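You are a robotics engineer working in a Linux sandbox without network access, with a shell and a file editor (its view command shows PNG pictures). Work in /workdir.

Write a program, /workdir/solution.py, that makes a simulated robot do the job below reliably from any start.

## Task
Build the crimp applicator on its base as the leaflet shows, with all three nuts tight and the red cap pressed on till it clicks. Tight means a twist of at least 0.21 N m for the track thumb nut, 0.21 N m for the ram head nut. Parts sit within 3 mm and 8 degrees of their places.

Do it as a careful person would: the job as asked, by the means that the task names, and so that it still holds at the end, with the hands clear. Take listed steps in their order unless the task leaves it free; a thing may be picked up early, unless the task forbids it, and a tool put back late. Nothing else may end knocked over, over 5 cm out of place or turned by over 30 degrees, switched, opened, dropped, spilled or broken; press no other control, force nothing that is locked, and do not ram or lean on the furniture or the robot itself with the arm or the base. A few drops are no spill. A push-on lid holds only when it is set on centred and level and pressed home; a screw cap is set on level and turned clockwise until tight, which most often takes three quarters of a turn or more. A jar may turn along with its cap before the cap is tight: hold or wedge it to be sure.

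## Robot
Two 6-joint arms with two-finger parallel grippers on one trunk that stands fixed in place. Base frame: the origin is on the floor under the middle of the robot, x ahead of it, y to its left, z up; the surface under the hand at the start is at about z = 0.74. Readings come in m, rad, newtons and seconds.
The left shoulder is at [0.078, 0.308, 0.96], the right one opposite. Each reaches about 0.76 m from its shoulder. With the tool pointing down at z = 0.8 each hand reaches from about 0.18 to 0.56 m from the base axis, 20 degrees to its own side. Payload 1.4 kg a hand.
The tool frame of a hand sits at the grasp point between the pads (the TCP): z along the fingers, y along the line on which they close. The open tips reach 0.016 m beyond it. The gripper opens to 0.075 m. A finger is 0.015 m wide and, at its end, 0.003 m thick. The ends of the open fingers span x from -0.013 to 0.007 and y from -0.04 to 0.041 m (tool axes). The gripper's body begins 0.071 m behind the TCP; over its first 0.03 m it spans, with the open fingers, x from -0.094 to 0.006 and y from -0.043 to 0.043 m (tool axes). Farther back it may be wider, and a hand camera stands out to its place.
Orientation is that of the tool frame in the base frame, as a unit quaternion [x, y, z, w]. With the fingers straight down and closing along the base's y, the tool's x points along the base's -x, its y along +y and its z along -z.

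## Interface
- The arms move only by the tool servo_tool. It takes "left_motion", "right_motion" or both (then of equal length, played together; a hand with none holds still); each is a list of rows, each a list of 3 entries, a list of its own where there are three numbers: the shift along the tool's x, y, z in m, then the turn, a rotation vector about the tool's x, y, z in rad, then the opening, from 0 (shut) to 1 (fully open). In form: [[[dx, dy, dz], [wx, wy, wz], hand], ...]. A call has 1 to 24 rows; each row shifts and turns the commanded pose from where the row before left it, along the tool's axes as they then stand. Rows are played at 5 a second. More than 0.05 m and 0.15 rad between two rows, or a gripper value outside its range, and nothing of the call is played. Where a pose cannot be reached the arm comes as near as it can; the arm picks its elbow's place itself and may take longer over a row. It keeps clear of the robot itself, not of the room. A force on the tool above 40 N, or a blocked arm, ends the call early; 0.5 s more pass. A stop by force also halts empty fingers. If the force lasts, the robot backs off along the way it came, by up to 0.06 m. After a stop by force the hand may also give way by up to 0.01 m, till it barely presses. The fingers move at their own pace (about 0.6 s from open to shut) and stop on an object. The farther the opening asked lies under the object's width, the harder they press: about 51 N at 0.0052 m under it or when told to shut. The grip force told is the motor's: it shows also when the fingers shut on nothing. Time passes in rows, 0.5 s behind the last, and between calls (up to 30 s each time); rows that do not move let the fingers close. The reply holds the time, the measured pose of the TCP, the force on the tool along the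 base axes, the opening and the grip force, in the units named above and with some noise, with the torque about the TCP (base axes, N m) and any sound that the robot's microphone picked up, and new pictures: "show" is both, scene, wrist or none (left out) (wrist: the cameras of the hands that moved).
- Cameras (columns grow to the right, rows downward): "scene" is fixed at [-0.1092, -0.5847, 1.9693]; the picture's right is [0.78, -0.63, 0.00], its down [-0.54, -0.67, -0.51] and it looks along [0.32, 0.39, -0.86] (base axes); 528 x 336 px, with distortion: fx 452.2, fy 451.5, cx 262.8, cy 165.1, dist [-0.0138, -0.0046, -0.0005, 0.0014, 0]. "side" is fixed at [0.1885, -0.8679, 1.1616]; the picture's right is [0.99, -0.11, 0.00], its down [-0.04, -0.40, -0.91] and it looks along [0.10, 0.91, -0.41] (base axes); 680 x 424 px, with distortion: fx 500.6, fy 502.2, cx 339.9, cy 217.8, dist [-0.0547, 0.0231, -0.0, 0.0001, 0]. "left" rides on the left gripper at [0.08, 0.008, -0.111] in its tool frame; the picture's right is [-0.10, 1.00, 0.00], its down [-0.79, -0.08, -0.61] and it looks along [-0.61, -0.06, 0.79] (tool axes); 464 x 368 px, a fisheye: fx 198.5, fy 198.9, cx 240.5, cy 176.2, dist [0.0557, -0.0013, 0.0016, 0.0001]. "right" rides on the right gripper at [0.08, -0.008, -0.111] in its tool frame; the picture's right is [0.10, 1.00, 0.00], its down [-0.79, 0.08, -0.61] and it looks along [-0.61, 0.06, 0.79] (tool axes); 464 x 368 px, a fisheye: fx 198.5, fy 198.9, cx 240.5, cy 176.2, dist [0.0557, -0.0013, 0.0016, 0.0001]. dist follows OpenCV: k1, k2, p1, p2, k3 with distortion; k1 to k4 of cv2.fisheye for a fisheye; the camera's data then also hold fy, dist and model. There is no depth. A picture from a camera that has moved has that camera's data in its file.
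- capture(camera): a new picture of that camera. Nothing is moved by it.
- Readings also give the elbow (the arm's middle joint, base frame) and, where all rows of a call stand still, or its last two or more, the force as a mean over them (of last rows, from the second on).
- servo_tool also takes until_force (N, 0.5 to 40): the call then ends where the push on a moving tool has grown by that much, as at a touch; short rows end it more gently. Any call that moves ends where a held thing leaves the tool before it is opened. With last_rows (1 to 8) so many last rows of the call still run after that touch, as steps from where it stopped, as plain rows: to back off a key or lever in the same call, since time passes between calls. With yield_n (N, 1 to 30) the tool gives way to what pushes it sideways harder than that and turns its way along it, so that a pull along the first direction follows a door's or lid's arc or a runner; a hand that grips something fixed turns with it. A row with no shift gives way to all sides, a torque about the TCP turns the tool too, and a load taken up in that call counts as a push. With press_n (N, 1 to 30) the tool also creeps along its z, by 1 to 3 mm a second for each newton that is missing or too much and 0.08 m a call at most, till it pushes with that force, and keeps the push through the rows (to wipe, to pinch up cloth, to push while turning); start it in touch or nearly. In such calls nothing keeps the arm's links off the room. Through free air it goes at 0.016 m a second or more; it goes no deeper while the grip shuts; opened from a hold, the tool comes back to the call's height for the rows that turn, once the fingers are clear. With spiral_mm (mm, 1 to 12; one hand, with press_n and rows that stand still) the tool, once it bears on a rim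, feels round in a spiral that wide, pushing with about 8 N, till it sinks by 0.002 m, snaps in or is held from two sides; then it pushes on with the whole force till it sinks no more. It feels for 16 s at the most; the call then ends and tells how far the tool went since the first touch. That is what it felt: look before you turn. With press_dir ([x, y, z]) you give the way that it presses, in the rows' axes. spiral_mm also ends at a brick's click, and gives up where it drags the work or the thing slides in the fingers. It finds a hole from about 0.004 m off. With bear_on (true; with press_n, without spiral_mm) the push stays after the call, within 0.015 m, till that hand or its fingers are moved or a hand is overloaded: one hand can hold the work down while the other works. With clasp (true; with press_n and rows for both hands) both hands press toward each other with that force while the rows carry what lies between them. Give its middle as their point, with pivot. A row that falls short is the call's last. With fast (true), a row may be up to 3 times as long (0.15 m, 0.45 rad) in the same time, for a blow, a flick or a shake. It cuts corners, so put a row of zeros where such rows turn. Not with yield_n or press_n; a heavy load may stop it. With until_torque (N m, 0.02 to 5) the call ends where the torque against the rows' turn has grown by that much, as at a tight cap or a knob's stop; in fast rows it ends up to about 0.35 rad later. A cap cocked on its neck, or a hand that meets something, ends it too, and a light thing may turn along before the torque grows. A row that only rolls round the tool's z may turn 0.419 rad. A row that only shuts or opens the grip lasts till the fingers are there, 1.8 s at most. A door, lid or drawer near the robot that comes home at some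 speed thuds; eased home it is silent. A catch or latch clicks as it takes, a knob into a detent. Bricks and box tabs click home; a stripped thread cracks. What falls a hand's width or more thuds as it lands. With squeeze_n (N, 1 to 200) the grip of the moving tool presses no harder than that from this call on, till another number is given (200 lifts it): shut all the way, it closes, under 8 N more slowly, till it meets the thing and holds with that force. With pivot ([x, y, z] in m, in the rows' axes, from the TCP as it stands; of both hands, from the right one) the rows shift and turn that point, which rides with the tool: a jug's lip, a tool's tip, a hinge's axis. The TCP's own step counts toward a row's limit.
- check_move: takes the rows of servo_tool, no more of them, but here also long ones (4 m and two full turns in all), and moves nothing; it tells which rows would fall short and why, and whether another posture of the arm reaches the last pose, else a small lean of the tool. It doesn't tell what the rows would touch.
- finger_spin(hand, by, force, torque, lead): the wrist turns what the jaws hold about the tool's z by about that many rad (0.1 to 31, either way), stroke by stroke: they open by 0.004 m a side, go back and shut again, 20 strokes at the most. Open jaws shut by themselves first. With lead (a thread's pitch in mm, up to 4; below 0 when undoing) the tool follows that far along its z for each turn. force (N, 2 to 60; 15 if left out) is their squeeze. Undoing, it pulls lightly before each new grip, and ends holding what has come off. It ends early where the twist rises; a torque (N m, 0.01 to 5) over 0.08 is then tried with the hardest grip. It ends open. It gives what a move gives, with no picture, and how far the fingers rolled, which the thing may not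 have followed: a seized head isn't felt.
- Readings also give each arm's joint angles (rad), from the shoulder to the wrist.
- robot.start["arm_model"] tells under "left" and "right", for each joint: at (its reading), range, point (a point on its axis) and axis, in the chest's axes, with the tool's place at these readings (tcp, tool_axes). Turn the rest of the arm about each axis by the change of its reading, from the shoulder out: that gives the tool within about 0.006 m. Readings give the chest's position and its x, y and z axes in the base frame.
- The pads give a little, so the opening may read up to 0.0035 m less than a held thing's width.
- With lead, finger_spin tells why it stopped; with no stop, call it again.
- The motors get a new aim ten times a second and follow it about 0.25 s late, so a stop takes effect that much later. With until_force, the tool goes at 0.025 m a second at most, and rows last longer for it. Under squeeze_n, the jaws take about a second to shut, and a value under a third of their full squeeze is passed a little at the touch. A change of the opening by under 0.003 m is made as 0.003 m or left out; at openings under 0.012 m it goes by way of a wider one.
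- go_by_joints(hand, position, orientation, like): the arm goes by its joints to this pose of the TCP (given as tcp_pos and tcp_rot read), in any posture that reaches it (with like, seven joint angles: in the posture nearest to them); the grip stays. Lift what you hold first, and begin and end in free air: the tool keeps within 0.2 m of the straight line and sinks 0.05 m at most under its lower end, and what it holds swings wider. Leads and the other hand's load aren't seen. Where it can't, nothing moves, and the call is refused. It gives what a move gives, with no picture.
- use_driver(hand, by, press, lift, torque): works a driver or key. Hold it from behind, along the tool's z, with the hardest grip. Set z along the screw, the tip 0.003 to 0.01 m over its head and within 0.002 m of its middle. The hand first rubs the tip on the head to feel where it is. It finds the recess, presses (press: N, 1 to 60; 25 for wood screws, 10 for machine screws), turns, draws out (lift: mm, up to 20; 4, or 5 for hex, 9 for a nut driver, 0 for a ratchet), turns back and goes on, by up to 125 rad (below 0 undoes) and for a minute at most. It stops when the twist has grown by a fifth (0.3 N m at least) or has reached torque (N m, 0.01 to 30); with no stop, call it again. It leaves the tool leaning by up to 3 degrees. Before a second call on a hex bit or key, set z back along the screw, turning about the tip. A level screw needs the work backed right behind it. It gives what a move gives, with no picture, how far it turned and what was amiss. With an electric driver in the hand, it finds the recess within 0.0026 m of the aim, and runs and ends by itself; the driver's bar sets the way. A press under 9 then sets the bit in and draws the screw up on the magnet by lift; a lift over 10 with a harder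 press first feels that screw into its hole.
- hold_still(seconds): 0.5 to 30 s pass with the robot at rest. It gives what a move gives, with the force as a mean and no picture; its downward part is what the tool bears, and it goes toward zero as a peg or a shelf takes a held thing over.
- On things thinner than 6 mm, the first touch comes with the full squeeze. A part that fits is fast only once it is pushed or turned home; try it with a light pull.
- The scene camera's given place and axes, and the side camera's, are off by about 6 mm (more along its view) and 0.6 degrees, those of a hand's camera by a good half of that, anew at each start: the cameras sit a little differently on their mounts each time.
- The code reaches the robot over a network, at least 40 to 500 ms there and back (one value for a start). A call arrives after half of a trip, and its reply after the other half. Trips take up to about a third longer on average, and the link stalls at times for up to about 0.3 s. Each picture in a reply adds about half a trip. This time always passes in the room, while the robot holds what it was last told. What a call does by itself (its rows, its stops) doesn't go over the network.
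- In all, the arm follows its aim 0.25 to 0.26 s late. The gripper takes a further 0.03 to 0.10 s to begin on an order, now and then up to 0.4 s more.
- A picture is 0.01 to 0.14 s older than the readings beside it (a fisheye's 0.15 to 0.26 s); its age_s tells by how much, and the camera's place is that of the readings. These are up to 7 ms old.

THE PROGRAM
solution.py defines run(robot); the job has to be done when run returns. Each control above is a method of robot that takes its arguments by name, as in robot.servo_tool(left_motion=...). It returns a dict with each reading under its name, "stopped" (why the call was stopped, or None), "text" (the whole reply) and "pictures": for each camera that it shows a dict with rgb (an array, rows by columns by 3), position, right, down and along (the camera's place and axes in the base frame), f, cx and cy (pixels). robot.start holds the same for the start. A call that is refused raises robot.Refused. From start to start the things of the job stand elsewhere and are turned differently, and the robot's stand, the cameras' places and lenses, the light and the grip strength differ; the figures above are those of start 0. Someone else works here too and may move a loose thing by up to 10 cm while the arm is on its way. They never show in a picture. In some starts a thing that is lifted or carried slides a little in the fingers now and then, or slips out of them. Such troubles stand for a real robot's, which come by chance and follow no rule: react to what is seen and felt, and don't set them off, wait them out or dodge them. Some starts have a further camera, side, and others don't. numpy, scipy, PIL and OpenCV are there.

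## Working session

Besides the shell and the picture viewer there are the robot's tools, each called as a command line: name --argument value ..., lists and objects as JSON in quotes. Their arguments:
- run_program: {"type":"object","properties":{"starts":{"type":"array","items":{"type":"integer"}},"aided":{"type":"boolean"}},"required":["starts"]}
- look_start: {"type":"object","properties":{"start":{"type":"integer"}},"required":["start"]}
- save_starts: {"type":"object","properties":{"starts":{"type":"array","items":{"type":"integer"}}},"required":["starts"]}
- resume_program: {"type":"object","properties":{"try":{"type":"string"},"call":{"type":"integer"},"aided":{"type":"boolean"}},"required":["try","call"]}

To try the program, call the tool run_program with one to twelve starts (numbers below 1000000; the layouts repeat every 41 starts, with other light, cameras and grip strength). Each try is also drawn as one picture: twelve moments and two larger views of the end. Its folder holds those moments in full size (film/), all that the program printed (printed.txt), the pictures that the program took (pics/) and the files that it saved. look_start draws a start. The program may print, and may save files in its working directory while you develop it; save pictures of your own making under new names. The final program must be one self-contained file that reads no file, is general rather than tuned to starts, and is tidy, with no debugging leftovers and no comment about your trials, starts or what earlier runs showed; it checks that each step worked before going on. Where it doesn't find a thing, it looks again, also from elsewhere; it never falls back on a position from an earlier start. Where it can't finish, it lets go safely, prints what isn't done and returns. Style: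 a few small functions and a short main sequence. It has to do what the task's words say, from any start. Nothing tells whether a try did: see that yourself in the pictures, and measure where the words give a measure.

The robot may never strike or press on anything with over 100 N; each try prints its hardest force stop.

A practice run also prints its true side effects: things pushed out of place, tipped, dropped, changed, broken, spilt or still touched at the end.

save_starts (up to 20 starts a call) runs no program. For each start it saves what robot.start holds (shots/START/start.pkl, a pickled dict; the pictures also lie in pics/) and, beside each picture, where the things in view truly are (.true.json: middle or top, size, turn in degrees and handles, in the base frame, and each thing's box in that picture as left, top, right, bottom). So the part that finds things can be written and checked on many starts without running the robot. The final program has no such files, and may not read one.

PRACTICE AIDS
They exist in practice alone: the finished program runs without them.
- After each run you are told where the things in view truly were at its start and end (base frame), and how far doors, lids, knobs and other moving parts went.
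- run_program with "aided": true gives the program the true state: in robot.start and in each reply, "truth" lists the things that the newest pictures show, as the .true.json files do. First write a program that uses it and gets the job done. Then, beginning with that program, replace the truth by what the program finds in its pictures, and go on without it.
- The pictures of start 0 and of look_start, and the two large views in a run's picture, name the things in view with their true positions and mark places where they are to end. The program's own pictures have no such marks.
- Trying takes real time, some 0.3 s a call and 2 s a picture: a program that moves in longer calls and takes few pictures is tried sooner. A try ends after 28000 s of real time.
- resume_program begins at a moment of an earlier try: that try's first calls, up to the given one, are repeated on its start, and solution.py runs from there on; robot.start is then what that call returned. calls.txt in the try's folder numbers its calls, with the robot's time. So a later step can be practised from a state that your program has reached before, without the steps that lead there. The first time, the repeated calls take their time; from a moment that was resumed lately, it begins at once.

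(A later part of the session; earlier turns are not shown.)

run_program --starts '[0]' --aided true

```text
start 0: the program ran to its end; ended at 21 s after 22 calls; force stops 0; side effects: none; picture: runs/005_start0/film.png
truly, at the start (base frame, m): applicator base middle [0.435, 0.02, 0.778], turned -90.0 degrees; track spacer middle [0.285, 0.26, 0.756], turned -90.0 degrees; drag washer middle [0.361, 0.272, 0.752], turned 148.0 degrees; track spacer middle [0.355, 0.213, 0.756], turned -45.0 degrees; drag washer middle [0.251, 0.209, 0.752], turned 81.0 degrees; feed track middle [0.266, 0.334, 0.753], turned 31.0 degrees; strip guide middle [0.36, 0.355, 0.752], turned -90.0 degrees; pivot bush middle [0.477, 0.26, 0.754], turned -90.0 degrees; feed lever middle [0.431, 0.416, 0.753], turned -139.0 degrees; applicator ram middle [0.387, -0.196, 0.761], turned -66.0 degrees; wire anvil middle [0.429, -0.166, 0.761], turned -96.0 degrees; wire crimper middle [0.477, -0.265, 0.779], turned -90.0 degrees; insulation anvil middle [0.252, -0.327, 0.761], turned -137.0 degrees; insulation crimper middle [0.477, -0.335, 0.779], turned -90.0 degrees; wire dial middle [0.293, -0.138, 0.753], turned -130.0 degrees; insulation dial middle [0.26, -0.205, 0.753], turned 51.0 degrees
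truly, at the end (base frame, m): applicator base middle [0.435, 0.02, 0.778], turned -90.0 degrees; track spacer middle [0.285, 0.26, 0.756], turned -90.0 degrees; drag washer middle [0.361, 0.272, 0.752], turned 148.0 degrees; track spacer middle [0.355, 0.213, 0.756], turned -45.0 degrees; drag washer middle [0.251, 0.209, 0.752], turned 81.0 degrees; feed track middle [0.266, 0.334, 0.753], turned 31.0 degrees; strip guide middle [0.36, 0.355, 0.752], turned -90.0 degrees; pivot bush middle [0.477, 0.26, 0.754], turned -90.0 degrees; feed lever middle [0.431, 0.416, 0.753], turned -139.0 degrees; applicator ram middle [0.387, -0.196, 0.761], turned -66.0 degrees; wire anvil middle [0.429, -0.166, 0.761], turned -96.0 degrees; wire crimper middle [0.477, -0.265, 0.779], turned -90.0 degrees; insulation anvil middle [0.252, -0.327, 0.761], turned -137.0 degrees; insulation crimper middle [0.477, -0.335, 0.779], turned -90.0 degrees; wire dial middle [0.293, -0.138, 0.753], turned -130.0 degrees; insulation dial middle [0.26, -0.205, 0.753], turned 51.0 degrees
/workdir/runs/005_start0 1000 2
right cmd [ 0.35 -0.1   0.95] err mm [-2.7  0.1  2.2] rot [ 0.69 -0.23  0.23] F [-1.7 -2.1 -0.6] w 0.075 t 1.2
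dict_keys(['stopped', 'text', 'taken', 'truth', 'pictures']) taken
right cmd [ 0.535 -0.06   0.83 ] err mm [3.3 1.4 4. ] rot [ 0.78 -0.16 -0.21] F [0.4 0.6 0.2] w 0.075 t 4.2
right cmd [ 0.575 -0.06   0.9  ] err mm [-2.4 -1.3 -9.8] rot [-0.18  0.67 -0.37] F [-0.2 -0.1  0. ] w 0.075 t 6.1
right cmd [0.535 0.02  0.83 ] err mm [-3.1 -3.9 -0.4] rot [-0.11  0.51  0.2 ] F [-2.3 -1.9  1.2] w 0.075 t 8.0
right cmd [0.575 0.02  0.9  ] err mm [-3.  -1.3 -7.8] rot [-0.23  0.41 -0.53] F [-1.2 -1.1 -0.8] w 0.075 t 10.0
right cmd [0.535 0.1   0.83 ] err mm [-1.  -1.8  4. ] rot [0.34 0.1  0.33] F [-1.1 -2.3 -0.4] w 0.075 t 11.9
right cmd [0.575 0.1   0.9  ] err mm [-2.1 -1.1  8.2] rot [ 0.64 -0.67 -0.42] F [-3.6 -3.2 -0.3] w 0.075 t 13.8
right cmd [0.45 0.   0.95] err mm [ 75.1  61.4 -21.1] rot [  0.23 -38.07   0.23] F [-1.2 -0.7  0.7] w 0.075 t 15.6
right cmd [ 0.48 -0.05  0.87] err mm [82.6 82.5 32. ] rot [  0.   -37.81  -0.35] F [0.1 0.4 1. ] w 0.075 t 16.7
right cmd [0.48 0.02 0.87] err mm [82.7 12.7 29.2] rot [ -0.12 -37.56  -0.23] F [-1.3 -1.3  0.9] w 0.075 t 17.9
right cmd [0.48 0.09 0.87] err mm [ 82.6 -55.9  28.2] rot [  0.   -37.7   -0.23] F [-0.9 -1.4  1.4] w 0.075 t 19.0
right cmd [ 0.45 -0.1   0.95] err mm [ 41.6 -53.  -15.3] rot [ -0.47 -36.72   0.  ] F [3.5 0.9 0.6] w 0.075 t 21.1
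9.230997562408447
```

```bash
cd /workdir; cat > dev/cam0.py <<'E'
import numpy as np, cv2
def cam_R(p): 
    R=np.array([p['right'],p['down'],p['along']],float).T
    u,_,v=np.linalg.svd(R); return u@v
def project(p,X,R=None,t=None):
    R=cam_R(p) if R is None else R; t=np.array(p['position']) if t is None else t
    Xc=(X-t)@R; x,y,z=Xc[...,0],Xc[...,1],Xc[...,2]; k=p['dist']
    if p['model']=='fisheye':
        r=np.hypot(x,y)+1e-12; th=np.arctan2(r,z); t2=th*th
        d=th*(1+t2*(k[0]+t2*(k[1]+t2*(k[2]+t2*k[3]))))/r
        return np.stack([p['f']*x*d+p['cx'],p['fy']*y*d+p['cy']],-1)
    a,b=x/z,y/z; r2=a*a+b*b; g=1+r2*(k[0]+r2*(k[1]+r2*k[4]))
    return np.stack([p['f']*(a*g+2*k[2]*a*b+k[3]*(r2+2*a*a))+p['cx'],p['fy']*(b*g+k[2]*(r2+2*b*b)+2*k[3]*a*b)+p['cy']],-1)
def plane(p,o,u,v,W,H,res):
    gx,gy=np.meshgrid(np.arange(W)*res,np.arange(H)*res)
    X=np.array(o)+gx[...,None]*np.array(u)+gy[...,None]*np.array(v)
    m=project(p,X).astype(np.float32)
    return cv2.remap(p['rgb'],m[...,0],m[...,1],cv2.INTER_CUBIC)
def save(n,rgb): cv2.imwrite(n,np.ascontiguousarray(rgb[...,::-1]))
E
python3 - <<'E'
import pickle,sys,numpy as np
sys.path.insert(0,'dev'); from cam0 import *
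L=pickle.load(open('runs/005_start0/log.pkl','rb'))
print(L[-1][2]['text'][:400]); print(L[-1][1]['taken'])
ims=[l[1]['pictures']['right']['rgb'][::-1,::-1] for l in L[1:7]]
save('v/a.png',np.vstack([np.hstack(ims[0::2]),np.hstack(ims[1::2])]))
E
```

```text
time_s: 19.0
left_tcp_pos: [0.2847, 0.4247, 0.9691]
left_tcp_rot: [0.0, 1.0, 0.004, -0.004]
left_wrist_force: [-0.4, 0.2, -0.5]
left_ft_torque: [-0.01, -0.01, -0.01]
left_width: 0.075
left_grasp_force: 0.0
left_joint angles: [-0.428, 0.096, 0.0, 1.768, 1.281, 1.583, -0.428]
left_elbow: [0.1009, 0.319, 1.2232]
right_tcp_pos: [0.5626, 0.0341, 0.8982]
right_tcp_rot: [0.002, 0.946, 0.0, 0.323]
right_w
```

View /workdir/v/a.png

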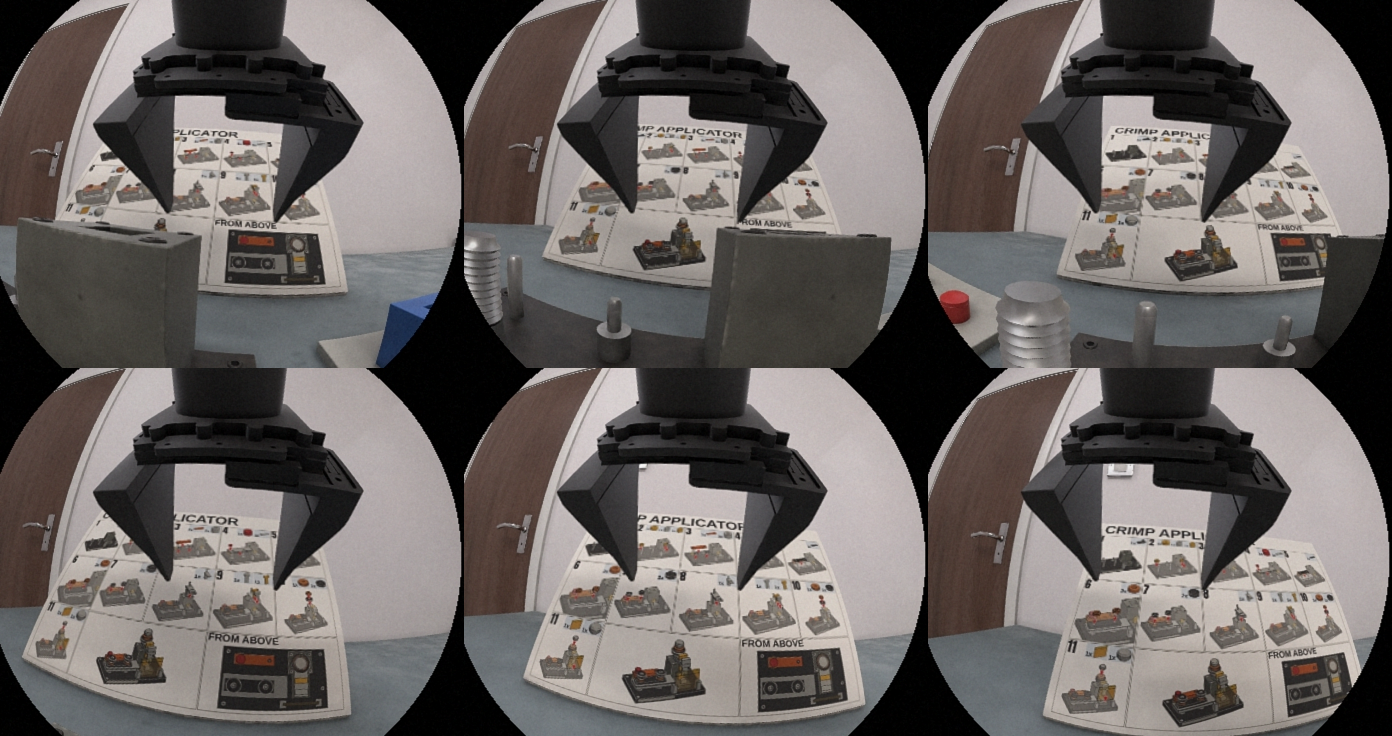

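```bash
cd /workdir; python3 - <<'E'
import pickle,sys,numpy as np
sys.path.insert(0,'dev'); from cam0 import *
L=pickle.load(open('runs/005_start0/log.pkl','rb'))
print(L[-1][2]['text'][480:]); print(L[-1][2].keys())
from scipy.optimize import least_squares
# triangulate leaflet corners
P=[l[1]['pictures']['right'] for l in L[1:7]]
def un(x,y,col,row): return np.array([463-(x-464*col),367-(y-368*row)],float)
obs={'bl':[(0+1,un(22,660,0,1)),(2+1,un(524,680,1,1)),(4+1,un(1042,717,2,1)),(2,un(543,255,1,0)),(4,un(1057,274,2,0))],'br':[(1,un(352,718,0,1)),(3,un(865,705,1,1)),(0,un(347,292,0,0))]}
for k,o in obs.items():
    r=least_squares(lambda X:np.concatenate([project(P[i],X)-u for i,u in o]),[0.6,0,0.75]); print(k,r.x,r.fun.round(1))
E
```

```text
075
right_grasp_force: 0.2
right_joint angles: [0.654, 1.22, 0.0, 0.312, 1.059, 1.953, 0.55]
right_elbow: [0.2729, -0.137, 1.051]
right hand out of reach, approached as far as the arm can: row 1 (row 1: the arm can't take that pose from this posture; short by 0.033 m and 0.0 rad)
right joints allow a turn about the tool's z of: [1.396, 0.0]
chest position: [-0.0, 0.0001, 0.96]
chest axes: [[1.0, 0.0, 0.0], [0.0, 1.0, 0.0], [0.0, 0.0, 1.0]]
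dict_keys(['stopped', 'text', 'time_s', 'left_tcp_pos', 'left_tcp_rot', 'left_wrist_force', 'left_ft_torque', 'left_width', 'left_grasp_force', 'left_joint angles', 'left_elbow', 'right_tcp_pos', 'right_tcp_rot', 'right_wrist_force', 'right_ft_torque', 'right_width', 'right_grasp_force', 'right_joint angles', 'right_elbow', 'right hand out of reach, approached as far as the arm can', "right joints allow a turn about the tool's z of", 'chest position', 'chest axes', 'truth', 'pictures'])
bl [0.61222488 0.20460079 0.74050098] [ 0.9  2.1  1.2  0.6 -0.3  0.9 -0.2 -2.  -1.4 -1.5]
br [ 0.61320845 -0.21176849  0.73939591] [ 2.   1.1  0.  -1.7 -2.3  0.7]
```

```bash
cd /workdir; cat > dev/kin0.py <<'E'
import numpy as np,pickle
from scipy.spatial.transform import Rotation as Rot
from scipy.optimize import least_squares
def rot(a,t): return Rot.from_rotvec(np.array(a,float)*t).as_matrix()
for side in ('left','right'):
  out=[]
  for s in range(46):
    st=pickle.load(open(f'shots/{s}/start.pkl','rb')); m=st['arm_model'][side]
    P=np.array(m['point']);A=np.array(m['axis']);q=np.array(m['at']);T=np.array(m['tcp']);TA=np.array(m['tool_axes']).T
    az=np.arctan2(-A[1,0],A[1,1]); u=np.array([np.cos(az),np.sin(az),0])
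    a1=np.arctan2((P[3]-P[1])@u,(P[3]-P[1])[2]); a2=np.arctan2((P[4]-P[3])@u,(P[4]-P[3])[2])
    W=P[5]+A[5]*((P[6]-P[5])@A[5]); d=W-P[4]; a3=np.arctan2(d@u,d[2])
    out.append([az,q[0],(P[1]-P[0])@u,np.linalg.norm(P[3]-P[1]),np.linalg.norm(P[4]-P[3]),np.linalg.norm(d),d@A[1],a1-q[1],a2-q[1]-q[3],a3-q[1]-q[3]-q[4],*(TA.T@(T-W)),*(np.array(st[side+'_tcp_pos'])-T-np.array(st['chest position']))])
  out=np.array(out); np.set_printoptions(precision=4,suppress=True,linewidth=200)
  print(out[0]);print(out.mean(0));print(out.std(0)); print(m['range'])
E
python3 dev/kin0.py
```

```text
[ 0.4278 -0.4278  0.02    0.264   0.2523  0.074   0.0001 -0.0001 -0.2401 -6.2831  0.044  -0.      0.1663  0.      0.     -0.0002]
[ 0.0392 -0.0393  0.02    0.264   0.2522  0.074   0.      0.     -0.2402 -2.8685  0.044   0.      0.1663 -0.      0.0001 -0.    ]
[0.4977 0.4977 0.     0.     0.     0.     0.     0.0002 0.0002 3.1296 0.     0.     0.0001 0.0002 0.0001 0.0001]
[[-2.58309, 3.01942], [-1.53589, 2.05949], [0.0, 0.0], [0.03491, 3.05433], [-1.53589, 1.53589], [0.03491, 3.10669], [-2.05949, 2.05949]]
[ 0.2602  0.2602  0.02    0.264   0.2522  0.0741  0.      0.0001 -0.2402 -0.0004  0.044  -0.0001  0.1663  0.0002 -0.0001  0.    ]
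[ 0.2495  0.2495  0.02    0.264   0.2522  0.074  -0.      0.     -0.2402 -1.2293  0.044   0.      0.1663 -0.      0.0001 -0.    ]
[0.2871 0.2871 0.     0.     0.     0.     0.     0.0002 0.0002 2.4926 0.     0.     0.     0.0002 0.0002 0.0001]
[[-2.58309, 3.01942], [-1.53589, 2.05949], [0.0, 0.0], [0.03491, 3.05433], [-1.53589, 1.53589], [0.03491, 3.10669], [-2.05949, 2.05949]]
```

```bash
cd /workdir; cat > dev/lib0.py <<'E'
import numpy as np, pickle, os, time
from scipy.spatial.transform import Rotation as Rot
DOWN=np.array([[-1.,0,0],[0,1,0],[0,0,-1]])
def Rz(t): c,s=np.cos(t),np.sin(t); return np.array([[c,-s,0],[s,c,0],[0,0,1.]])
def Ry(t): c,s=np.cos(t),np.sin(t); return np.array([[c,0,s],[0,1.,0],[-s,0,c]])
def Rx(t): c,s=np.cos(t),np.sin(t); return np.array([[1.,0,0],[0,c,-s],[0,s,c]])
def rz(d): return Rz(np.radians(d))
def ry(d): return Ry(np.radians(d))
def rx(d): return Rx(np.radians(d))
SG={'left':-1,'right':1}
L1,L2,L3,BEND=0.264,0.2522,0.074,0.2402
TOOL=np.array([0.044,0,0.1663])
LO=np.array([-2.5,-1.53,0.3,-1.53,-1.53,-2.05]); HI=np.array([2.5,2.05,3.05,1.53,1.53,2.05])
def canon(side,q): s=SG[side]; return np.array([s*q[0],q[1],q[3],q[4],s*(q[5]-np.pi/2),s*q[6]])
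def fk(side,q):
    a1=q[1];a2=a1+q[2]-BEND;a3=a1+q[2]+q[3]; Z=Rz(q[0])
    W=np.array([0.06,-0.3*SG[side],0.96])+Z@np.array([0.02+L1*np.sin(a1)+L2*np.sin(a2)+L3*np.sin(a3),0,L1*np.cos(a1)+L2*np.cos(a2)+L3*np.cos(a3)])
    R=Z@Ry(a3)@Rx(q[4])@Rz(q[5]); return W+R@TOOL,R
def ik(side,p,R):
    W=p-R@TOOL-np.array([0.06,-0.3*SG[side],0.96]); az=np.arctan2(W[1],W[0]); M=Rz(-az)@R
    lat=np.arcsin(np.clip(-M[1,2],-1,1)); a3=np.arctan2(M[0,2],M[2,2])%(2*np.pi); roll=np.arctan2(M[1,0],M[1,1])
    r=np.hypot(W[0],W[1])-0.02-L3*np.sin(a3); h=W[2]-L3*np.cos(a3); c=(r*r+h*h-L1*L1-L2*L2)/(2*L1*L2)
    if abs(c)>1: return None
    e=np.arccos(c); a1=np.arctan2(r,h)-np.arctan2(L2*np.sin(e),L1+L2*np.cos(e))
    q=np.array([az,a1,e+BEND,a3-a1-e-BEND,lat,roll])
    return q if np.all(q>LO) and np.all(q<HI) else None
class Arm:
    def __init__(s,robot,side):
        s.robot,s.side=robot,side; s.read(robot.start); s.cp,s.cR=s.p.copy(),s.R.copy(); s.g=min(1,s.w/0.075); s.log=[]; s.verbose=True
    def read(s,r):
        s.r=r; s.p=np.array(r[s.side+'_tcp_pos'],float); s.R=Rot.from_quat(r[s.side+'_tcp_rot']).as_matrix(); s.w=r[s.side+'_width']
        s.F=np.array(r[s.side+'_wrist_force']); s.q=canon(s.side,r[s.side+'_joint angles'])
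    def rows(s,path,g):
        out=[];p,R=s.cp,s.cR
        for p1,R1 in path:
            out.append([(R.T@(p1-p)).tolist(),Rot.from_matrix(R.T@R1).as_rotvec().tolist(),g]); p,R=p1,R1
        return out
    def play(s,path,g,tail=0,**kw):
        rows=s.rows(path,g)+[[[0,0,0],[0,0,0],g]]*tail
        for i in range(0,len(rows),24):
            r=s.robot.servo_tool(**{s.side+'_motion':rows[i:i+24]},**kw); s.read(r)
            if r['stopped'] or 'short' in r['text']: print('STOP',r['stopped'],[l for l in r['text'].split('\n') if 'short' in l]); break
        s.cp,s.cR,s.g=path[-1][0].copy(),path[-1][1].copy(),g
        if s.verbose: print(s.side,'cmd',np.round(s.cp,4),'err mm',np.round((s.p-s.cp)*1e3,1),'dq',np.round(np.degrees(s.q-ik(s.side,s.cp,s.cR)),2),'F',s.F,'w',s.w,'t',r['time_s'])
        return r
    def move(s,p=None,R=None,g=None,step=0.04,rstep=0.14,tail=0,**kw):
        p=s.cp if p is None else np.array(p,float); R=s.cR if R is None else R; g=s.g if g is None else g
        d=p-s.cp; w=Rot.from_matrix(s.cR.T@R).as_rotvec()
        n=max(1,int(np.ceil(max(np.linalg.norm(d)/step,np.linalg.norm(w)/rstep))))
        return s.play([(s.cp+d*i/n,s.cR@Rot.from_rotvec(w*i/n).as_matrix()) for i in range(1,n+1)],g,tail,**kw)
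    def jmove(s,p,R,g=None,tail=0,**kw):
        q1=ik(s.side,np.array(p,float),R); g=s.g if g is None else g
        if q1 is None: print('no ik',p); return None
        q0=ik(s.side,s.cp,s.cR); n=1
        while True:
            path=[fk(s.side,q0+(q1-q0)*i/n) for i in range(1,n+1)]
            if all(np.linalg.norm(r[0])<0.04 and np.linalg.norm(r[1])<0.14 for r in s.rows(path,g)): break
            n+=1
        return s.play(path,g,tail,**kw)
    def pic(s,name,cam=None):
        r=s.robot.capture(camera=cam or s.side); s.log.append(dict(name=name,side=s.side,pic=r['pictures'][cam or s.side],q=s.q,p=s.p,R=s.R,cq=ik(s.side,s.cp,s.cR),w=s.w,truth=r.get('truth'))); return r
E
cat > solution.py <<'E'
import sys,os
sys.path.insert(0,'/workdir/dev')
from lib0 import *
def run(robot):
    R=Arm(robot,'right'); L=Arm(robot,'left')
    for a in (R,L): print(fk(a.side,a.q)[0]-a.p)
    B=np.array(robot.start['truth'][0]['centre']); B[2]=0.74
    def look(a,name,d,yaw=0,tilt=0,lat=0):
        if a.jmove(B+d,rz(yaw)@ry(-tilt)@rx(lat)@DOWN,tail=2): a.pic(name)
    for y in (-0.14,-0.05,0.04):
        for s in (0.07,0.15,0.22):
            look(R,'leaf',np.array([0.178+s*0.6-0.022,y,s*0.8+0.03]),0,50)
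    look(R,'up',[0.03,-0.05,0.2],20,30)
    for yaw in (-60,0,60,110):
        look(R,'base',[0.03,-0.04,0.11],yaw,15 if yaw<70 else 0)
    look(R,'base',[0.0,0.04,0.11],20,20)
    look(R,'base',[-0.05,-0.04,0.07],0,0)
    look(R,'base',[-0.05,0.04,0.07],0,0)
    look(R,'up',[-0.05,-0.1,0.2],0,0)
    for d in ([-0.02,-0.18,0.14],[0.03,-0.3,0.1],[-0.05,-0.3,0.1],[-0.13,-0.2,0.07],[-0.13,-0.33,0.07]):
        for yaw in (-70,0,70): look(R,'rmat',d,yaw,0)
    look(R,'up',[-0.1,-0.3,0.2],0,0)
    for yaw in (-100,-50,0,50):
        look(L,'base',[0.0,0.05,0.11],yaw,10)
    for d in ([-0.12,0.22,0.05],[-0.12,0.33,0.05],[-0.02,0.22,0.05],[-0.02,0.35,0.05]):
        for yaw,t in ((-70,0),(0,30),(70,0)): look(L,'lmat',d,yaw,t)
    pickle.dump(R.log+L.log,open('log.pkl','wb'))
E
```

```text
(no output)
```

run_program --starts '[4]' --aided true

```text
start 4: the program ran to its end; ended at 120 s after 68 calls; force stops 0; side effects: none; picture: runs/006_start4/film.png
truly, at the start (base frame, m): applicator base middle [0.432, 0.125, 0.778], turned -91.0 degrees; track spacer middle [0.289, 0.376, 0.756], turned -154.0 degrees; drag washer middle [0.345, 0.36, 0.752], turned -90.0 degrees; track spacer middle [0.269, 0.327, 0.756], turned -12.0 degrees; drag washer middle [0.323, 0.265, 0.749], turned -67.0 degrees; feed track middle [0.255, 0.456, 0.753], turned 175.0 degrees; strip guide middle [0.36, 0.455, 0.752], turned -90.0 degrees; pivot bush middle [0.477, 0.36, 0.754], turned -90.0 degrees; feed lever middle [0.455, 0.509, 0.753], turned 44.0 degrees; applicator ram middle [0.436, -0.075, 0.8], turned -90.0 degrees; wire anvil middle [0.359, 0.0, 0.749], turned 92.0 degrees; wire crimper middle [0.477, -0.165, 0.779], turned -90.0 degrees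; insulation anvil middle [0.265, -0.178, 0.761], turned 60.0 degrees; insulation crimper middle [0.477, -0.235, 0.779], turned -90.0 degrees; wire dial middle [0.264, -0.073, 0.753], turned -17.0 degrees; insulation dial middle [0.316, -0.135, 0.753], turned 56.0 degrees
truly, at the end (base frame, m): applicator base middle [0.432, 0.125, 0.778], turned -91.0 degrees; track spacer middle [0.289, 0.376, 0.756], turned -154.0 degrees; drag washer middle [0.345, 0.36, 0.752], turned -90.0 degrees; track spacer middle [0.269, 0.327, 0.756], turned -12.0 degrees; drag washer middle [0.323, 0.265, 0.749], turned -67.0 degrees; feed track middle [0.255, 0.456, 0.753], turned 175.0 degrees; strip guide middle [0.36, 0.455, 0.752], turned -90.0 degrees; pivot bush middle [0.477, 0.36, 0.754], turned -90.0 degrees; feed lever middle [0.455, 0.509, 0.753], turned 44.0 degrees; applicator ram middle [0.436, -0.075, 0.8], turned -90.0 degrees; wire anvil middle [0.359, 0.0, 0.749], turned 92.0 degrees; wire crimper middle [0.477, -0.165, 0.779], turned -90.0 degrees; insulation anvil middle [0.265, -0.178, 0.761], turned 60.0 degrees; insulation crimper middle [0.477, -0.235, 0.779], turned -90.0 degrees; wire dial middle [0.264, -0.073, 0.753], turned -17.0 degrees; insulation dial middle [0.316, -0.135, 0.753], turned 56.0 degrees
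8 -0.3  0.2] w 0.075 t 56.7
right cmd [ 0.302 -0.205  0.81 ] err mm [-3.3 -4.2 -0.2] dq [-0.44  0.48 -0.4   1.43  0.18  0.46] F [ 0.5 -0.2  0.3] w 0.075 t 59.8
right cmd [ 0.332 -0.175  0.94 ] err mm [-2.3 -0.8 -5.3] dq [ 0.02  0.22  1.09 -0.65 -0.1  -0.38] F [ 0.8  0.7 -0.6] w 0.075 t 62.8
left cmd [0.432 0.175 0.85 ] err mm [0.3 1.4 4.1] dq [ 0.25 -0.43 -0.22  0.41 -0.04 -0.3 ] F [-0.6 -0.1  0. ] w 0.075 t 66.7
left cmd [0.432 0.175 0.85 ] err mm [-2.  -1.9  2.4] dq [-0.18 -0.47  0.05  0.39  0.68  0.45] F [-0.6  0.   0.4] w 0.075 t 69.3
left cmd [0.432 0.175 0.85 ] err mm [-0.7 -1.8  2.1] dq [-0.18 -0.35  0.09  0.06  0.36  0.37] F [-1.1  0.6  0.1] w 0.075 t 72.0
left cmd [0.432 0.175 0.85 ] err mm [ 0.  -2.4  1. ] dq [-0.15 -0.05 -0.18 -0.04  0.39  0.6 ] F [-1.3 -0.2  0.2] w 0.075 t 74.7
left cmd [0.312 0.345 0.79 ] err mm [-1.9 -0.2 -2.5] dq [-0.1   0.57  0.17 -0.15 -0.01 -0.2 ] F [ 1.5 -0.1 -0.6] w 0.075 t 79.1
STOP None ["left hand out of reach, approached as far as the arm can: row 10 (row 10: the arm would meet the robot's body; short by 0.002 m and 0.105 rad)"]
left cmd [0.312 0.345 0.79 ] err mm [-1.1 -0.5 -2.7] dq [-1.15  1.59 -2.14  3.24 -0.61  4.75] F [ 1.2  0.1 -0.7] w 0.075 t 82.0
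left cmd [0.312 0.345 0.79 ] err mm [-1.9 -0.7 -0.8] dq [-1.93  1.04 -1.43  1.67 -2.3   3.09] F [-0.7 -0.4  1.3] w 0.075 t 85.2
left cmd [0.312 0.455 0.79 ] err mm [ 7.4 -1.1  2.1] dq [-2.14  1.14 -1.69  1.61 -2.7   2.34] F [-0.7 -0.5  0.6] w 0.075 t 90.1
left cmd [0.312 0.455 0.79 ] err mm [ 7.1  0.2 -0.1] dq [-2.22  1.89 -3.64  4.17 -1.87  4.22] F [ 0.8 -0.3 -0.8] w 0.075 t 93.4
left cmd [0.312 0.455 0.79 ] err mm [7. 0. 3.] dq [-2.64  1.05 -2.79  2.1  -2.82  2.45] F [-0.7 -0.7  0.1] w 0.075 t 96.7
left cmd [0.412 0.345 0.79 ] err mm [-3.2 -6.3 -4. ] dq [-2.06  1.08 -0.14  1.03 -2.02  2.02] F [-1.7 -0.1 -0.3] w 0.075 t 101.5
left cmd [0.412 0.345 0.79 ] err mm [-3.3 -9.1 -8.5] dq [-2.32  2.04 -1.56  2.47 -1.08  3.88] F [-0.4  0.  -0.7] w 0.075 t 104.8
left cmd [0.412 0.345 0.79 ] err mm [ -1.9 -10.1  -3.5] dq [-2.75  1.1  -1.06  1.13 -2.19  2.45] F [ 0.  -0.3  0.8] w 0.075 t 108.1
left cmd [0.412 0.475 0.79 ] err mm [  9.8 -10.    1.4] dq [-2.93  1.2  -1.97  1.6  -2.59  1.67] F [-1.8 -0.7  0.7] w 0.075 t 112.9
left cmd [0.412 0.475 0.79 ] err mm [ 8.1 -9.8 -4.6] dq [-2.99  2.34 -3.43  3.98 -1.92  3.63] F [ 1.5  0.7 -0.3] w 0.075 t 116.2
left cmd [0.412 0.475 0.79 ] err mm [ 9.3 -9.8  1.4] dq [-3.24  1.25 -2.93  2.04 -2.59  2.3 ] F [-1.1 -0.9  0.1] w 0.075 t 119.5
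```

```bash
cd /workdir; cut -c1-150 runs/006_start4/printed.txt | head -32; python3 - <<'E'
import pickle,sys,numpy as np
sys.path.insert(0,'dev'); from cam0 import *
L=pickle.load(open('runs/006_start4/log.pkl','rb'))
print([(i,l['name']) for i,l in enumerate(L)])
ims=[l['pic']['rgb'][::-1,::-1] for l in L if l['name']=='leaf']
while len(ims)<9: ims.append(ims[0]*0)
save('v/a.png',np.vstack([np.hstack(ims[i:9:3]) for i in (2,1,0)]))
E
```

```text
[-1.88129555e-05 -3.04982986e-04 -7.33564273e-05]
[ 3.39619565e-04  9.04056655e-05 -1.17375280e-04]
right cmd [ 0.63  -0.015  0.826] err mm [-2.9  0.8  4.4] dq [ 0.04 -1.1   0.88  0.31 -0.55  0.46] F [-1.9 -1.1  0.1] w 0.075 t 3.4
no ik [ 0.678 -0.015  0.89 ]
no ik [ 0.72  -0.015  0.946]
no ik [0.63  0.075 0.826]
no ik [0.678 0.075 0.89 ]
no ik [0.72  0.075 0.946]
no ik [0.63  0.165 0.826]
no ik [0.678 0.165 0.89 ]
no ik [0.72  0.165 0.946]
right cmd [0.462 0.075 0.94 ] err mm [ 4.7  0.  -6.5] dq [-0.3   1.81 -2.04  0.48  0.08 -0.27] F [2.1 2.7 1. ] w 0.075 t 5.8
no ik [0.462 0.085 0.85 ]
no ik [0.462 0.085 0.85 ]
no ik [0.462 0.085 0.85 ]
no ik [0.462 0.085 0.85 ]
no ik [0.432 0.165 0.85 ]
no ik [0.382 0.085 0.81 ]
no ik [0.382 0.165 0.81 ]
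no ik [0.382 0.025 0.94 ]
right cmd [ 0.412 -0.055  0.88 ] err mm [ 1.8 -0.3 -4.4] dq [-0.03  1.06 -0.7   0.06  0.3  -0.53] F [ 1.7  1.8 -0.4] w 0.075 t 9.7
right cmd [ 0.412 -0.055  0.88 ] err mm [ 2.7 -0.6  3. ] dq [-0.23 -0.02 -0.55  0.3   0.18  0.28] F [ 0.2 -1.1  0.5] w 0.075 t 12.8
right cmd [ 0.412 -0.055  0.88 ] err mm [ 3.2 -1.3  3.3] dq [-0.37 -0.09 -0.61  0.33  0.18  0.13] F [ 0.1 -1.   1.1] w 0.075 t 15.8
right cmd [ 0.462 -0.175  0.84 ] err mm [-1.3  0.  -3.8] dq [ 0.06  0.85 -0.37  0.29  0.01 -0.56] F [2.1 1.1 0. ] w 0.075 t 20.7
right cmd [ 0.462 -0.175  0.84 ] err mm [ 1.4 -0.7  4. ] dq [-0.13 -0.52 -0.12  0.26  0.13  0.44] F [-1.   0.4 -0.1] w 0.075 t 23.7
right cmd [ 0.462 -0.175  0.84 ] err mm [-1.3 -1.6 -4.1] dq [-0.14  0.62 -0.13  0.11  0.01  0.36] F [ 2.3 -0.7 -0.9] w 0.075 t 26.8
right cmd [ 0.382 -0.175  0.84 ] err mm [-0.3  0.7 -3.9] dq [ 0.04  0.97 -0.41  0.03 -0.1  -0.34] F [ 2.  -0.1  0.6] w 0.075 t 31.7
right cmd [ 0.382 -0.175  0.84 ] err mm [ 0.  -1.4  1.2] dq [-0.24 -0.27  0.17  0.01 -0.1   0.34] F [-1.7 -0.2 -0.4] w 0.075 t 34.8
right cmd [ 0.382 -0.175  0.84 ] err mm [ 1.  -0.8 -3.7] dq [-0.26  1.19 -0.88  0.46 -0.1   0.42] F [1.6 1.  0. ] w 0.075 t 37.8
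right cmd [ 0.302 -0.075  0.81 ] err mm [ 0.4 -1.  -2.1] dq [-0.37  0.59 -0.35  0.13 -0.27 -0.35] F [ 1.   0.4 -0.8] w 0.075 t 42.7
right cmd [ 0.302 -0.075  0.81 ] err mm [ 0.5 -1.8  2. ] dq [-0.38 -0.68  0.59 -0.18 -0.1   0.42] F [-0.9 -0.6 -0.7] w 0.075 t 45.7
right cmd [ 0.302 -0.075  0.81 ] err mm [ 1.  -1.6  2.1] dq [-0.41 -0.5   0.23 -0.04 -0.1   0.09] F [0.2 0.1 0.2] w 0.075 t 48.8
[(0, 'leaf'), (1, 'up'), (2, 'rmat'), (3, 'rmat'), (4, 'rmat'), (5, 'rmat'), (6, 'rmat'), (7, 'rmat'), (8, 'rmat'), (9, 'rmat'), (10, 'rmat'), (11, 'rmat'), (12, 'rmat'), (13, 'rmat'), (14, 'rmat'), (15, 'rmat'), (16, 'rmat'), (17, 'up'), (18, 'base'), (19, 'base'), (20, 'base'), (21, 'base'), (22, 'lmat'), (23, 'lmat'), (24, 'lmat'), (25, 'lmat'), (26, 'lmat'), (27, 'lmat'), (28, 'lmat'), (29, 'lmat'), (30, 'lmat'), (31, 'lmat'), (32, 'lmat'), (33, 'lmat')]
```

View /workdir/v/a.png

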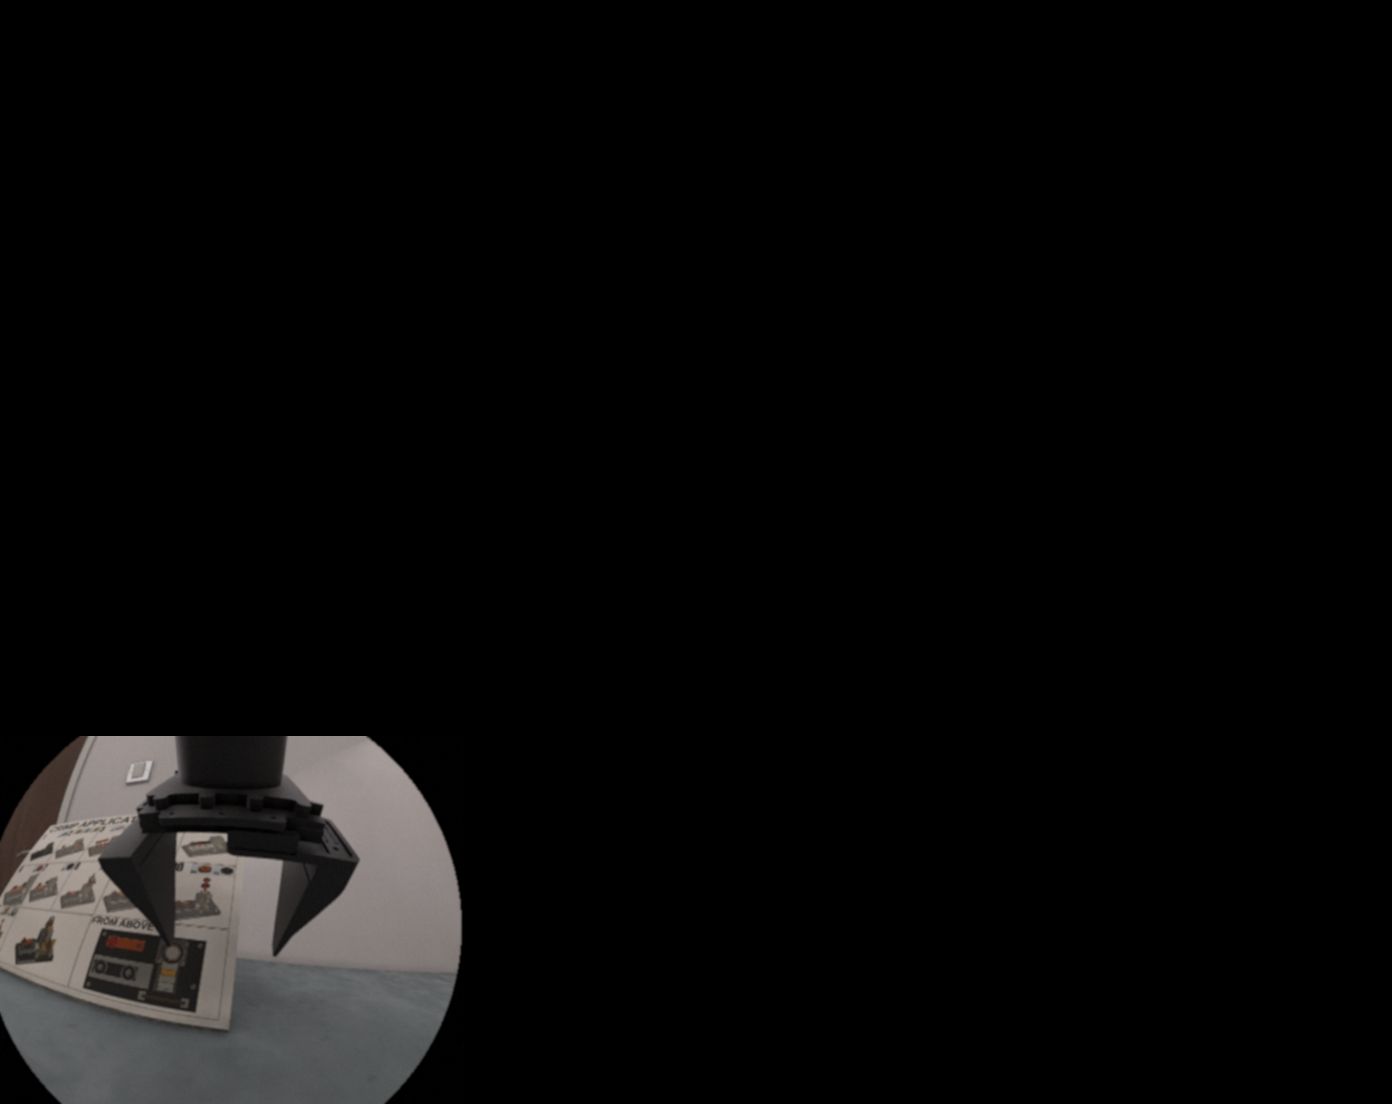

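```bash
cd /workdir; cat >> dev/cam0.py <<'E'
def look_at(p,X,half,n=400,R=None,t=None,up=(0,0,1)):
    """Pinhole view from the camera's place toward X, half = half width in m at X."""
    t0=np.array(p['position']) if t is None else t; d=np.array(X)-t0; d/=np.linalg.norm(d)
    u=np.cross(d,up if abs(d@np.array(up))<0.98 else (1,0,0)); u/=np.linalg.norm(u); v=np.cross(d,u)
    g=np.linspace(-half,half,n); gx,gy=np.meshgrid(g,g)
    m=project(p,np.array(X)+gx[...,None]*u+gy[...,None]*v,R,t).astype(np.float32)
    return cv2.remap(p['rgb'],m[...,0],m[...,1],cv2.INTER_CUBIC)
def grid(ims,c):
    ims=list(ims)
    while len(ims)%c: ims.append(ims[0]*0)
    return np.vstack([np.hstack(ims[i:i+c]) for i in range(0,len(ims),c)])
E
cat > solution.py <<'E'
import sys,os
sys.path.insert(0,'/workdir/dev')
from lib0 import *
def run(robot):
    R=Arm(robot,'right'); L=Arm(robot,'left'); R.verbose=L.verbose=False
    B=np.array(robot.start['truth'][0]['centre']); B[2]=0.74
    def look(a,name,d,yaw=0,tilt=0,lat=0):
        for t in range(tilt,tilt+45,5):
            Rr=rz(yaw)@ry(-t)@rx(lat)@DOWN
            if ik(a.side,B+d,Rr) is not None: break
        if a.jmove(B+d,Rr,tail=2): a.pic(name)
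    def radial(a,name,d,yaw,tilt=0):
        az=np.degrees(np.arctan2(B[1]+d[1]+0.3*SG[a.side],B[0]+d[0]-0.06))
        for t in range(tilt,tilt+45,5):
            Rr=rz(az)@ry(-t)@rz(yaw-az)@DOWN
            if ik(a.side,B+d,Rr) is not None: break
        if a.jmove(B+d,Rr,tail=2): a.pic(name)
    for a,ys in ((R,(-0.17,-0.09,-0.02)),(L,(0.14,0.06))):
        sg=SG[a.side]
        for y in ys:
            for s,t in ((0.07,45),(0.15,55),(0.21,65)):
                look(a,'leaf',np.array([0.178+s*0.57-0.02,y,s*0.82+0.025]),20*sg,t)
        look(a,'up',[0.08,-0.1*sg,0.2],20*sg,45)
        look(a,'up',[0.0,-0.1*sg,0.18],20*sg,10)
        for y in (-0.045,0.045):
            for yaw in (-70,0,70,130): radial(a,'base',[0.0,y,0.11],yaw*sg)
        look(a,'base',[-0.03,-0.045*sg,0.1],0,40)
        look(a,'base',[0.02,0.0,0.11],70*sg,40)
        look(a,'up',[-0.05,-0.15*sg,0.2],0,0)
        if a is R:
            for d in ([-0.04,-0.21,0.08],[0.03,-0.3,0.1],[-0.05,-0.33,0.1],[-0.15,-0.2,0.07],[-0.16,-0.38,0.07]):
                for yaw in (-70,0,70): radial(R,'rmat',d,yaw,0)
        else:
            for d in ([-0.1,0.18,0.05],[-0.13,0.3,0.05],[0.02,0.22,0.05],[-0.02,0.36,0.05]):
                for yaw,t in ((-70,0),(0,25),(70,0)): radial(L,'lmat',d,yaw,t)
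        look(a,'up',[-0.1,-0.35*sg,0.22],0,0)
    pickle.dump(R.log+L.log,open('log.pkl','wb'))
E
```

```text
(no output)
```

run_program --starts '[0]' --aided true

```text
start 0: the program ran to its end; ended at 230 s after 142 calls; force stops 0; side effects: none; picture: runs/007_start0/film.png
truly, at the start (base frame, m): applicator base middle [0.435, 0.02, 0.778], turned -90.0 degrees; track spacer middle [0.285, 0.26, 0.756], turned -90.0 degrees; drag washer middle [0.361, 0.272, 0.752], turned 148.0 degrees; track spacer middle [0.355, 0.213, 0.756], turned -45.0 degrees; drag washer middle [0.251, 0.209, 0.752], turned 81.0 degrees; feed track middle [0.266, 0.334, 0.753], turned 31.0 degrees; strip guide middle [0.36, 0.355, 0.752], turned -90.0 degrees; pivot bush middle [0.477, 0.26, 0.754], turned -90.0 degrees; feed lever middle [0.431, 0.416, 0.753], turned -139.0 degrees; applicator ram middle [0.387, -0.196, 0.761], turned -66.0 degrees; wire anvil middle [0.429, -0.166, 0.761], turned -96.0 degrees; wire crimper middle [0.477, -0.265, 0.779], turned -90.0 degrees; insulation anvil middle [0.252, -0.327, 0.761], turned -137.0 degrees; insulation crimper middle [0.477, -0.335, 0.779], turned -90.0 degrees; wire dial middle [0.293, -0.138, 0.753], turned -130.0 degrees; insulation dial middle [0.26, -0.205, 0.753], turned 51.0 degrees
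truly, at the end (base frame, m): applicator base middle [0.435, 0.02, 0.778], turned -90.0 degrees; track spacer middle [0.285, 0.26, 0.756], turned -90.0 degrees; drag washer middle [0.361, 0.272, 0.752], turned 148.0 degrees; track spacer middle [0.355, 0.213, 0.756], turned -45.0 degrees; drag washer middle [0.251, 0.209, 0.752], turned 81.0 degrees; feed track middle [0.266, 0.334, 0.753], turned 31.0 degrees; strip guide middle [0.36, 0.355, 0.752], turned -90.0 degrees; pivot bush middle [0.477, 0.26, 0.754], turned -90.0 degrees; feed lever middle [0.431, 0.416, 0.753], turned -139.0 degrees; applicator ram middle [0.343, -0.18, 0.761], turned -79.0 degrees; wire anvil middle [0.391, -0.16, 0.761], turned -109.0 degrees; wire crimper middle [0.415, -0.267, 0.779], turned -103.0 degrees; insulation anvil middle [0.182, -0.278, 0.761], turned -150.0 degrees; insulation crimper middle [0.4, -0.336, 0.779], turned -103.0 degrees; wire dial middle [0.265, -0.102, 0.753], turned -143.0 degrees; insulation dial middle [0.217, -0.16, 0.753], turned 38.0 degrees
```

```bash
cd /workdir; cat runs/007_start0/printed.txt; python3 - <<'E'
import pickle,sys,numpy as np
sys.path.insert(0,'dev'); from cam0 import *
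L=pickle.load(open('runs/007_start0/log.pkl','rb'))
print([(i,l['name']) for i,l in enumerate(L)])
F=[l for l in L if l['name']=='leaf']
res=0.0003; a=np.radians(35)
ims=[]
for l in F:
    ims.append(plane(l['pic'],np.array([0.613,0.215,0.74])+0.31*np.array([np.sin(a),0,np.cos(a)]),[0,-1,0],[-np.sin(a),0,-np.cos(a)],1450,1060,res))
pickle.dump(ims,open('v/leaf.pkl','wb'))
save('v/a.png',grid([cv2.resize(i,None,fx=.25,fy=.25,interpolation=cv2.INTER_AREA) for i in ims],3))
E
```

```text
[(0, 'leaf'), (1, 'leaf'), (2, 'leaf'), (3, 'leaf'), (4, 'leaf'), (5, 'leaf'), (6, 'leaf'), (7, 'leaf'), (8, 'leaf'), (9, 'up'), (10, 'up'), (11, 'base'), (12, 'base'), (13, 'base'), (14, 'base'), (15, 'base'), (16, 'base'), (17, 'base'), (18, 'base'), (19, 'base'), (20, 'base'), (21, 'up'), (22, 'rmat'), (23, 'rmat'), (24, 'rmat'), (25, 'rmat'), (26, 'rmat'), (27, 'rmat'), (28, 'rmat'), (29, 'rmat'), (30, 'rmat'), (31, 'rmat'), (32, 'rmat'), (33, 'rmat'), (34, 'rmat'), (35, 'rmat'), (36, 'rmat'), (37, 'up'), (38, 'leaf'), (39, 'leaf'), (40, 'leaf'), (41, 'leaf'), (42, 'leaf'), (43, 'leaf'), (44, 'up'), (45, 'up'), (46, 'base'), (47, 'base'), (48, 'base'), (49, 'base'), (50, 'base'), (51, 'base'), (52, 'base'), (53, 'base'), (54, 'base'), (55, 'base'), (56, 'up'), (57, 'lmat'), (58, 'lmat'), (59, 'lmat'), (60, 'lmat'), (61, 'lmat'), (62, 'lmat'), (63, 'lmat'), (64, 'lmat'), (65, 'lmat'), (66, 'lmat'), (67, 'lmat'), (68, 'lmat'), (69, 'up')]
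```

View /workdir/v/a.png

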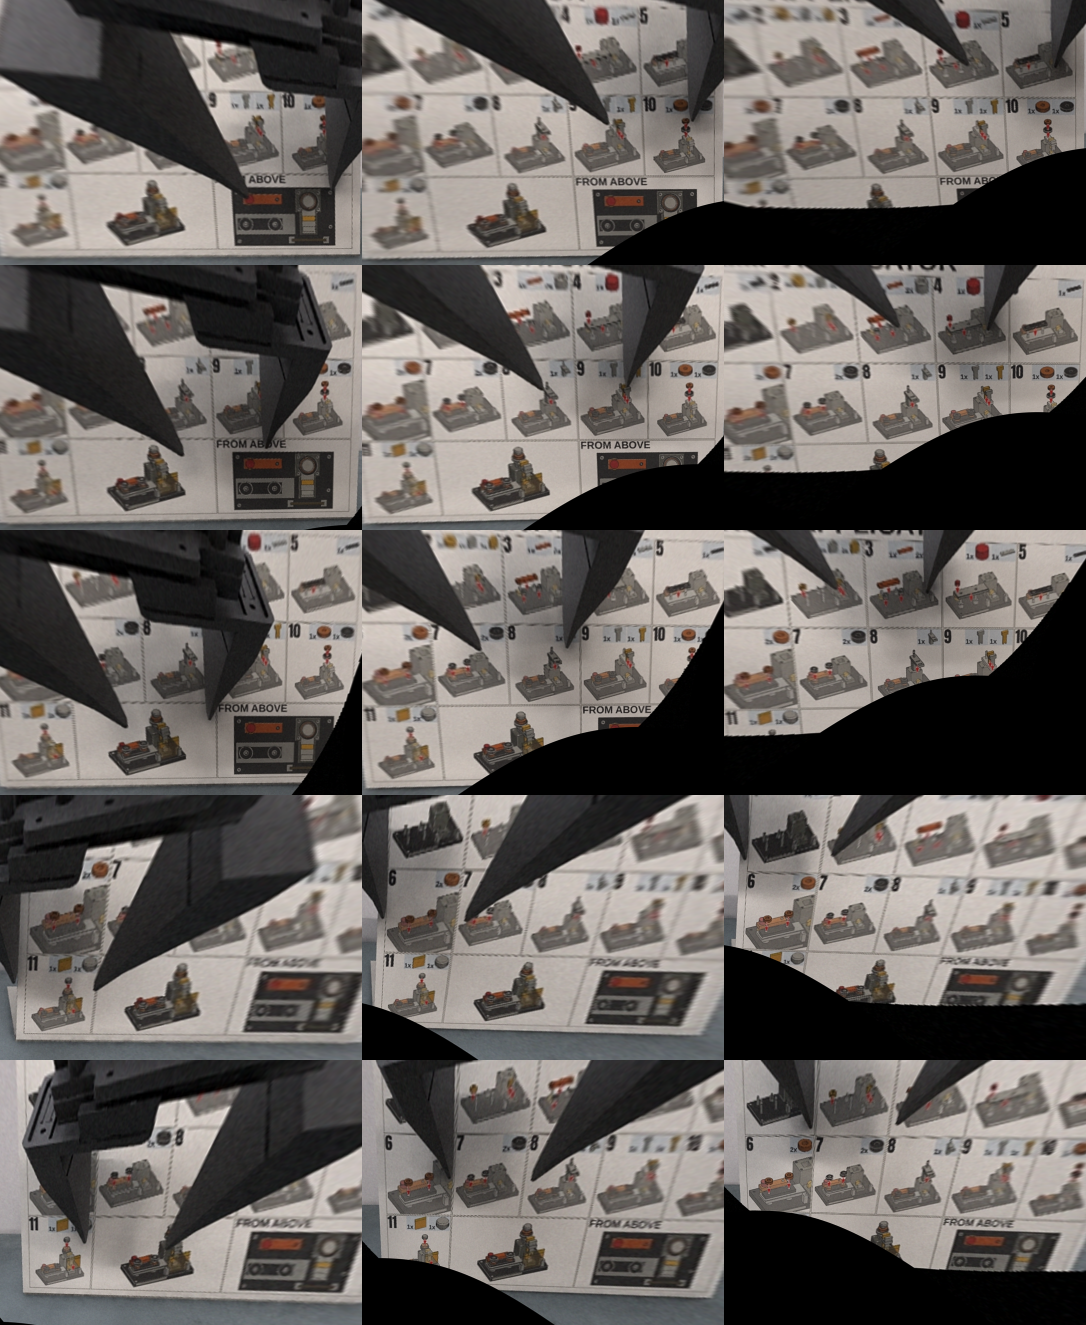

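```bash
cd /workdir; python3 - <<'E'
import pickle,sys,numpy as np
sys.path.insert(0,'dev'); from cam0 import *
ims=pickle.load(open('v/leaf.pkl','rb'))
def c(i,x0,y0,x1,y1,W=500,H=440):
    a=ims[i][y0:y1,x0:x1].astype(np.float32); a=a/np.percentile(a,95)*240
    a=a+1.0*(a-cv2.GaussianBlur(a,(0,0),2.5))
    return cv2.resize(np.clip(a,0,255).astype(np.uint8),(W,H),interpolation=cv2.INTER_CUBIC)
save('v/a.png',grid([c(6,400,680,800,1000),c(3,900,690,1370,1020),c(12,100,660,400,950),c(8,240,0,560,330),c(8,550,0,880,340),c(8,850,0,1170,350),c(8,1130,0,1450,350),c(5,880,380,1180,690),c(5,1150,380,1450,690)],3))
E
```

```text
(no output)
```

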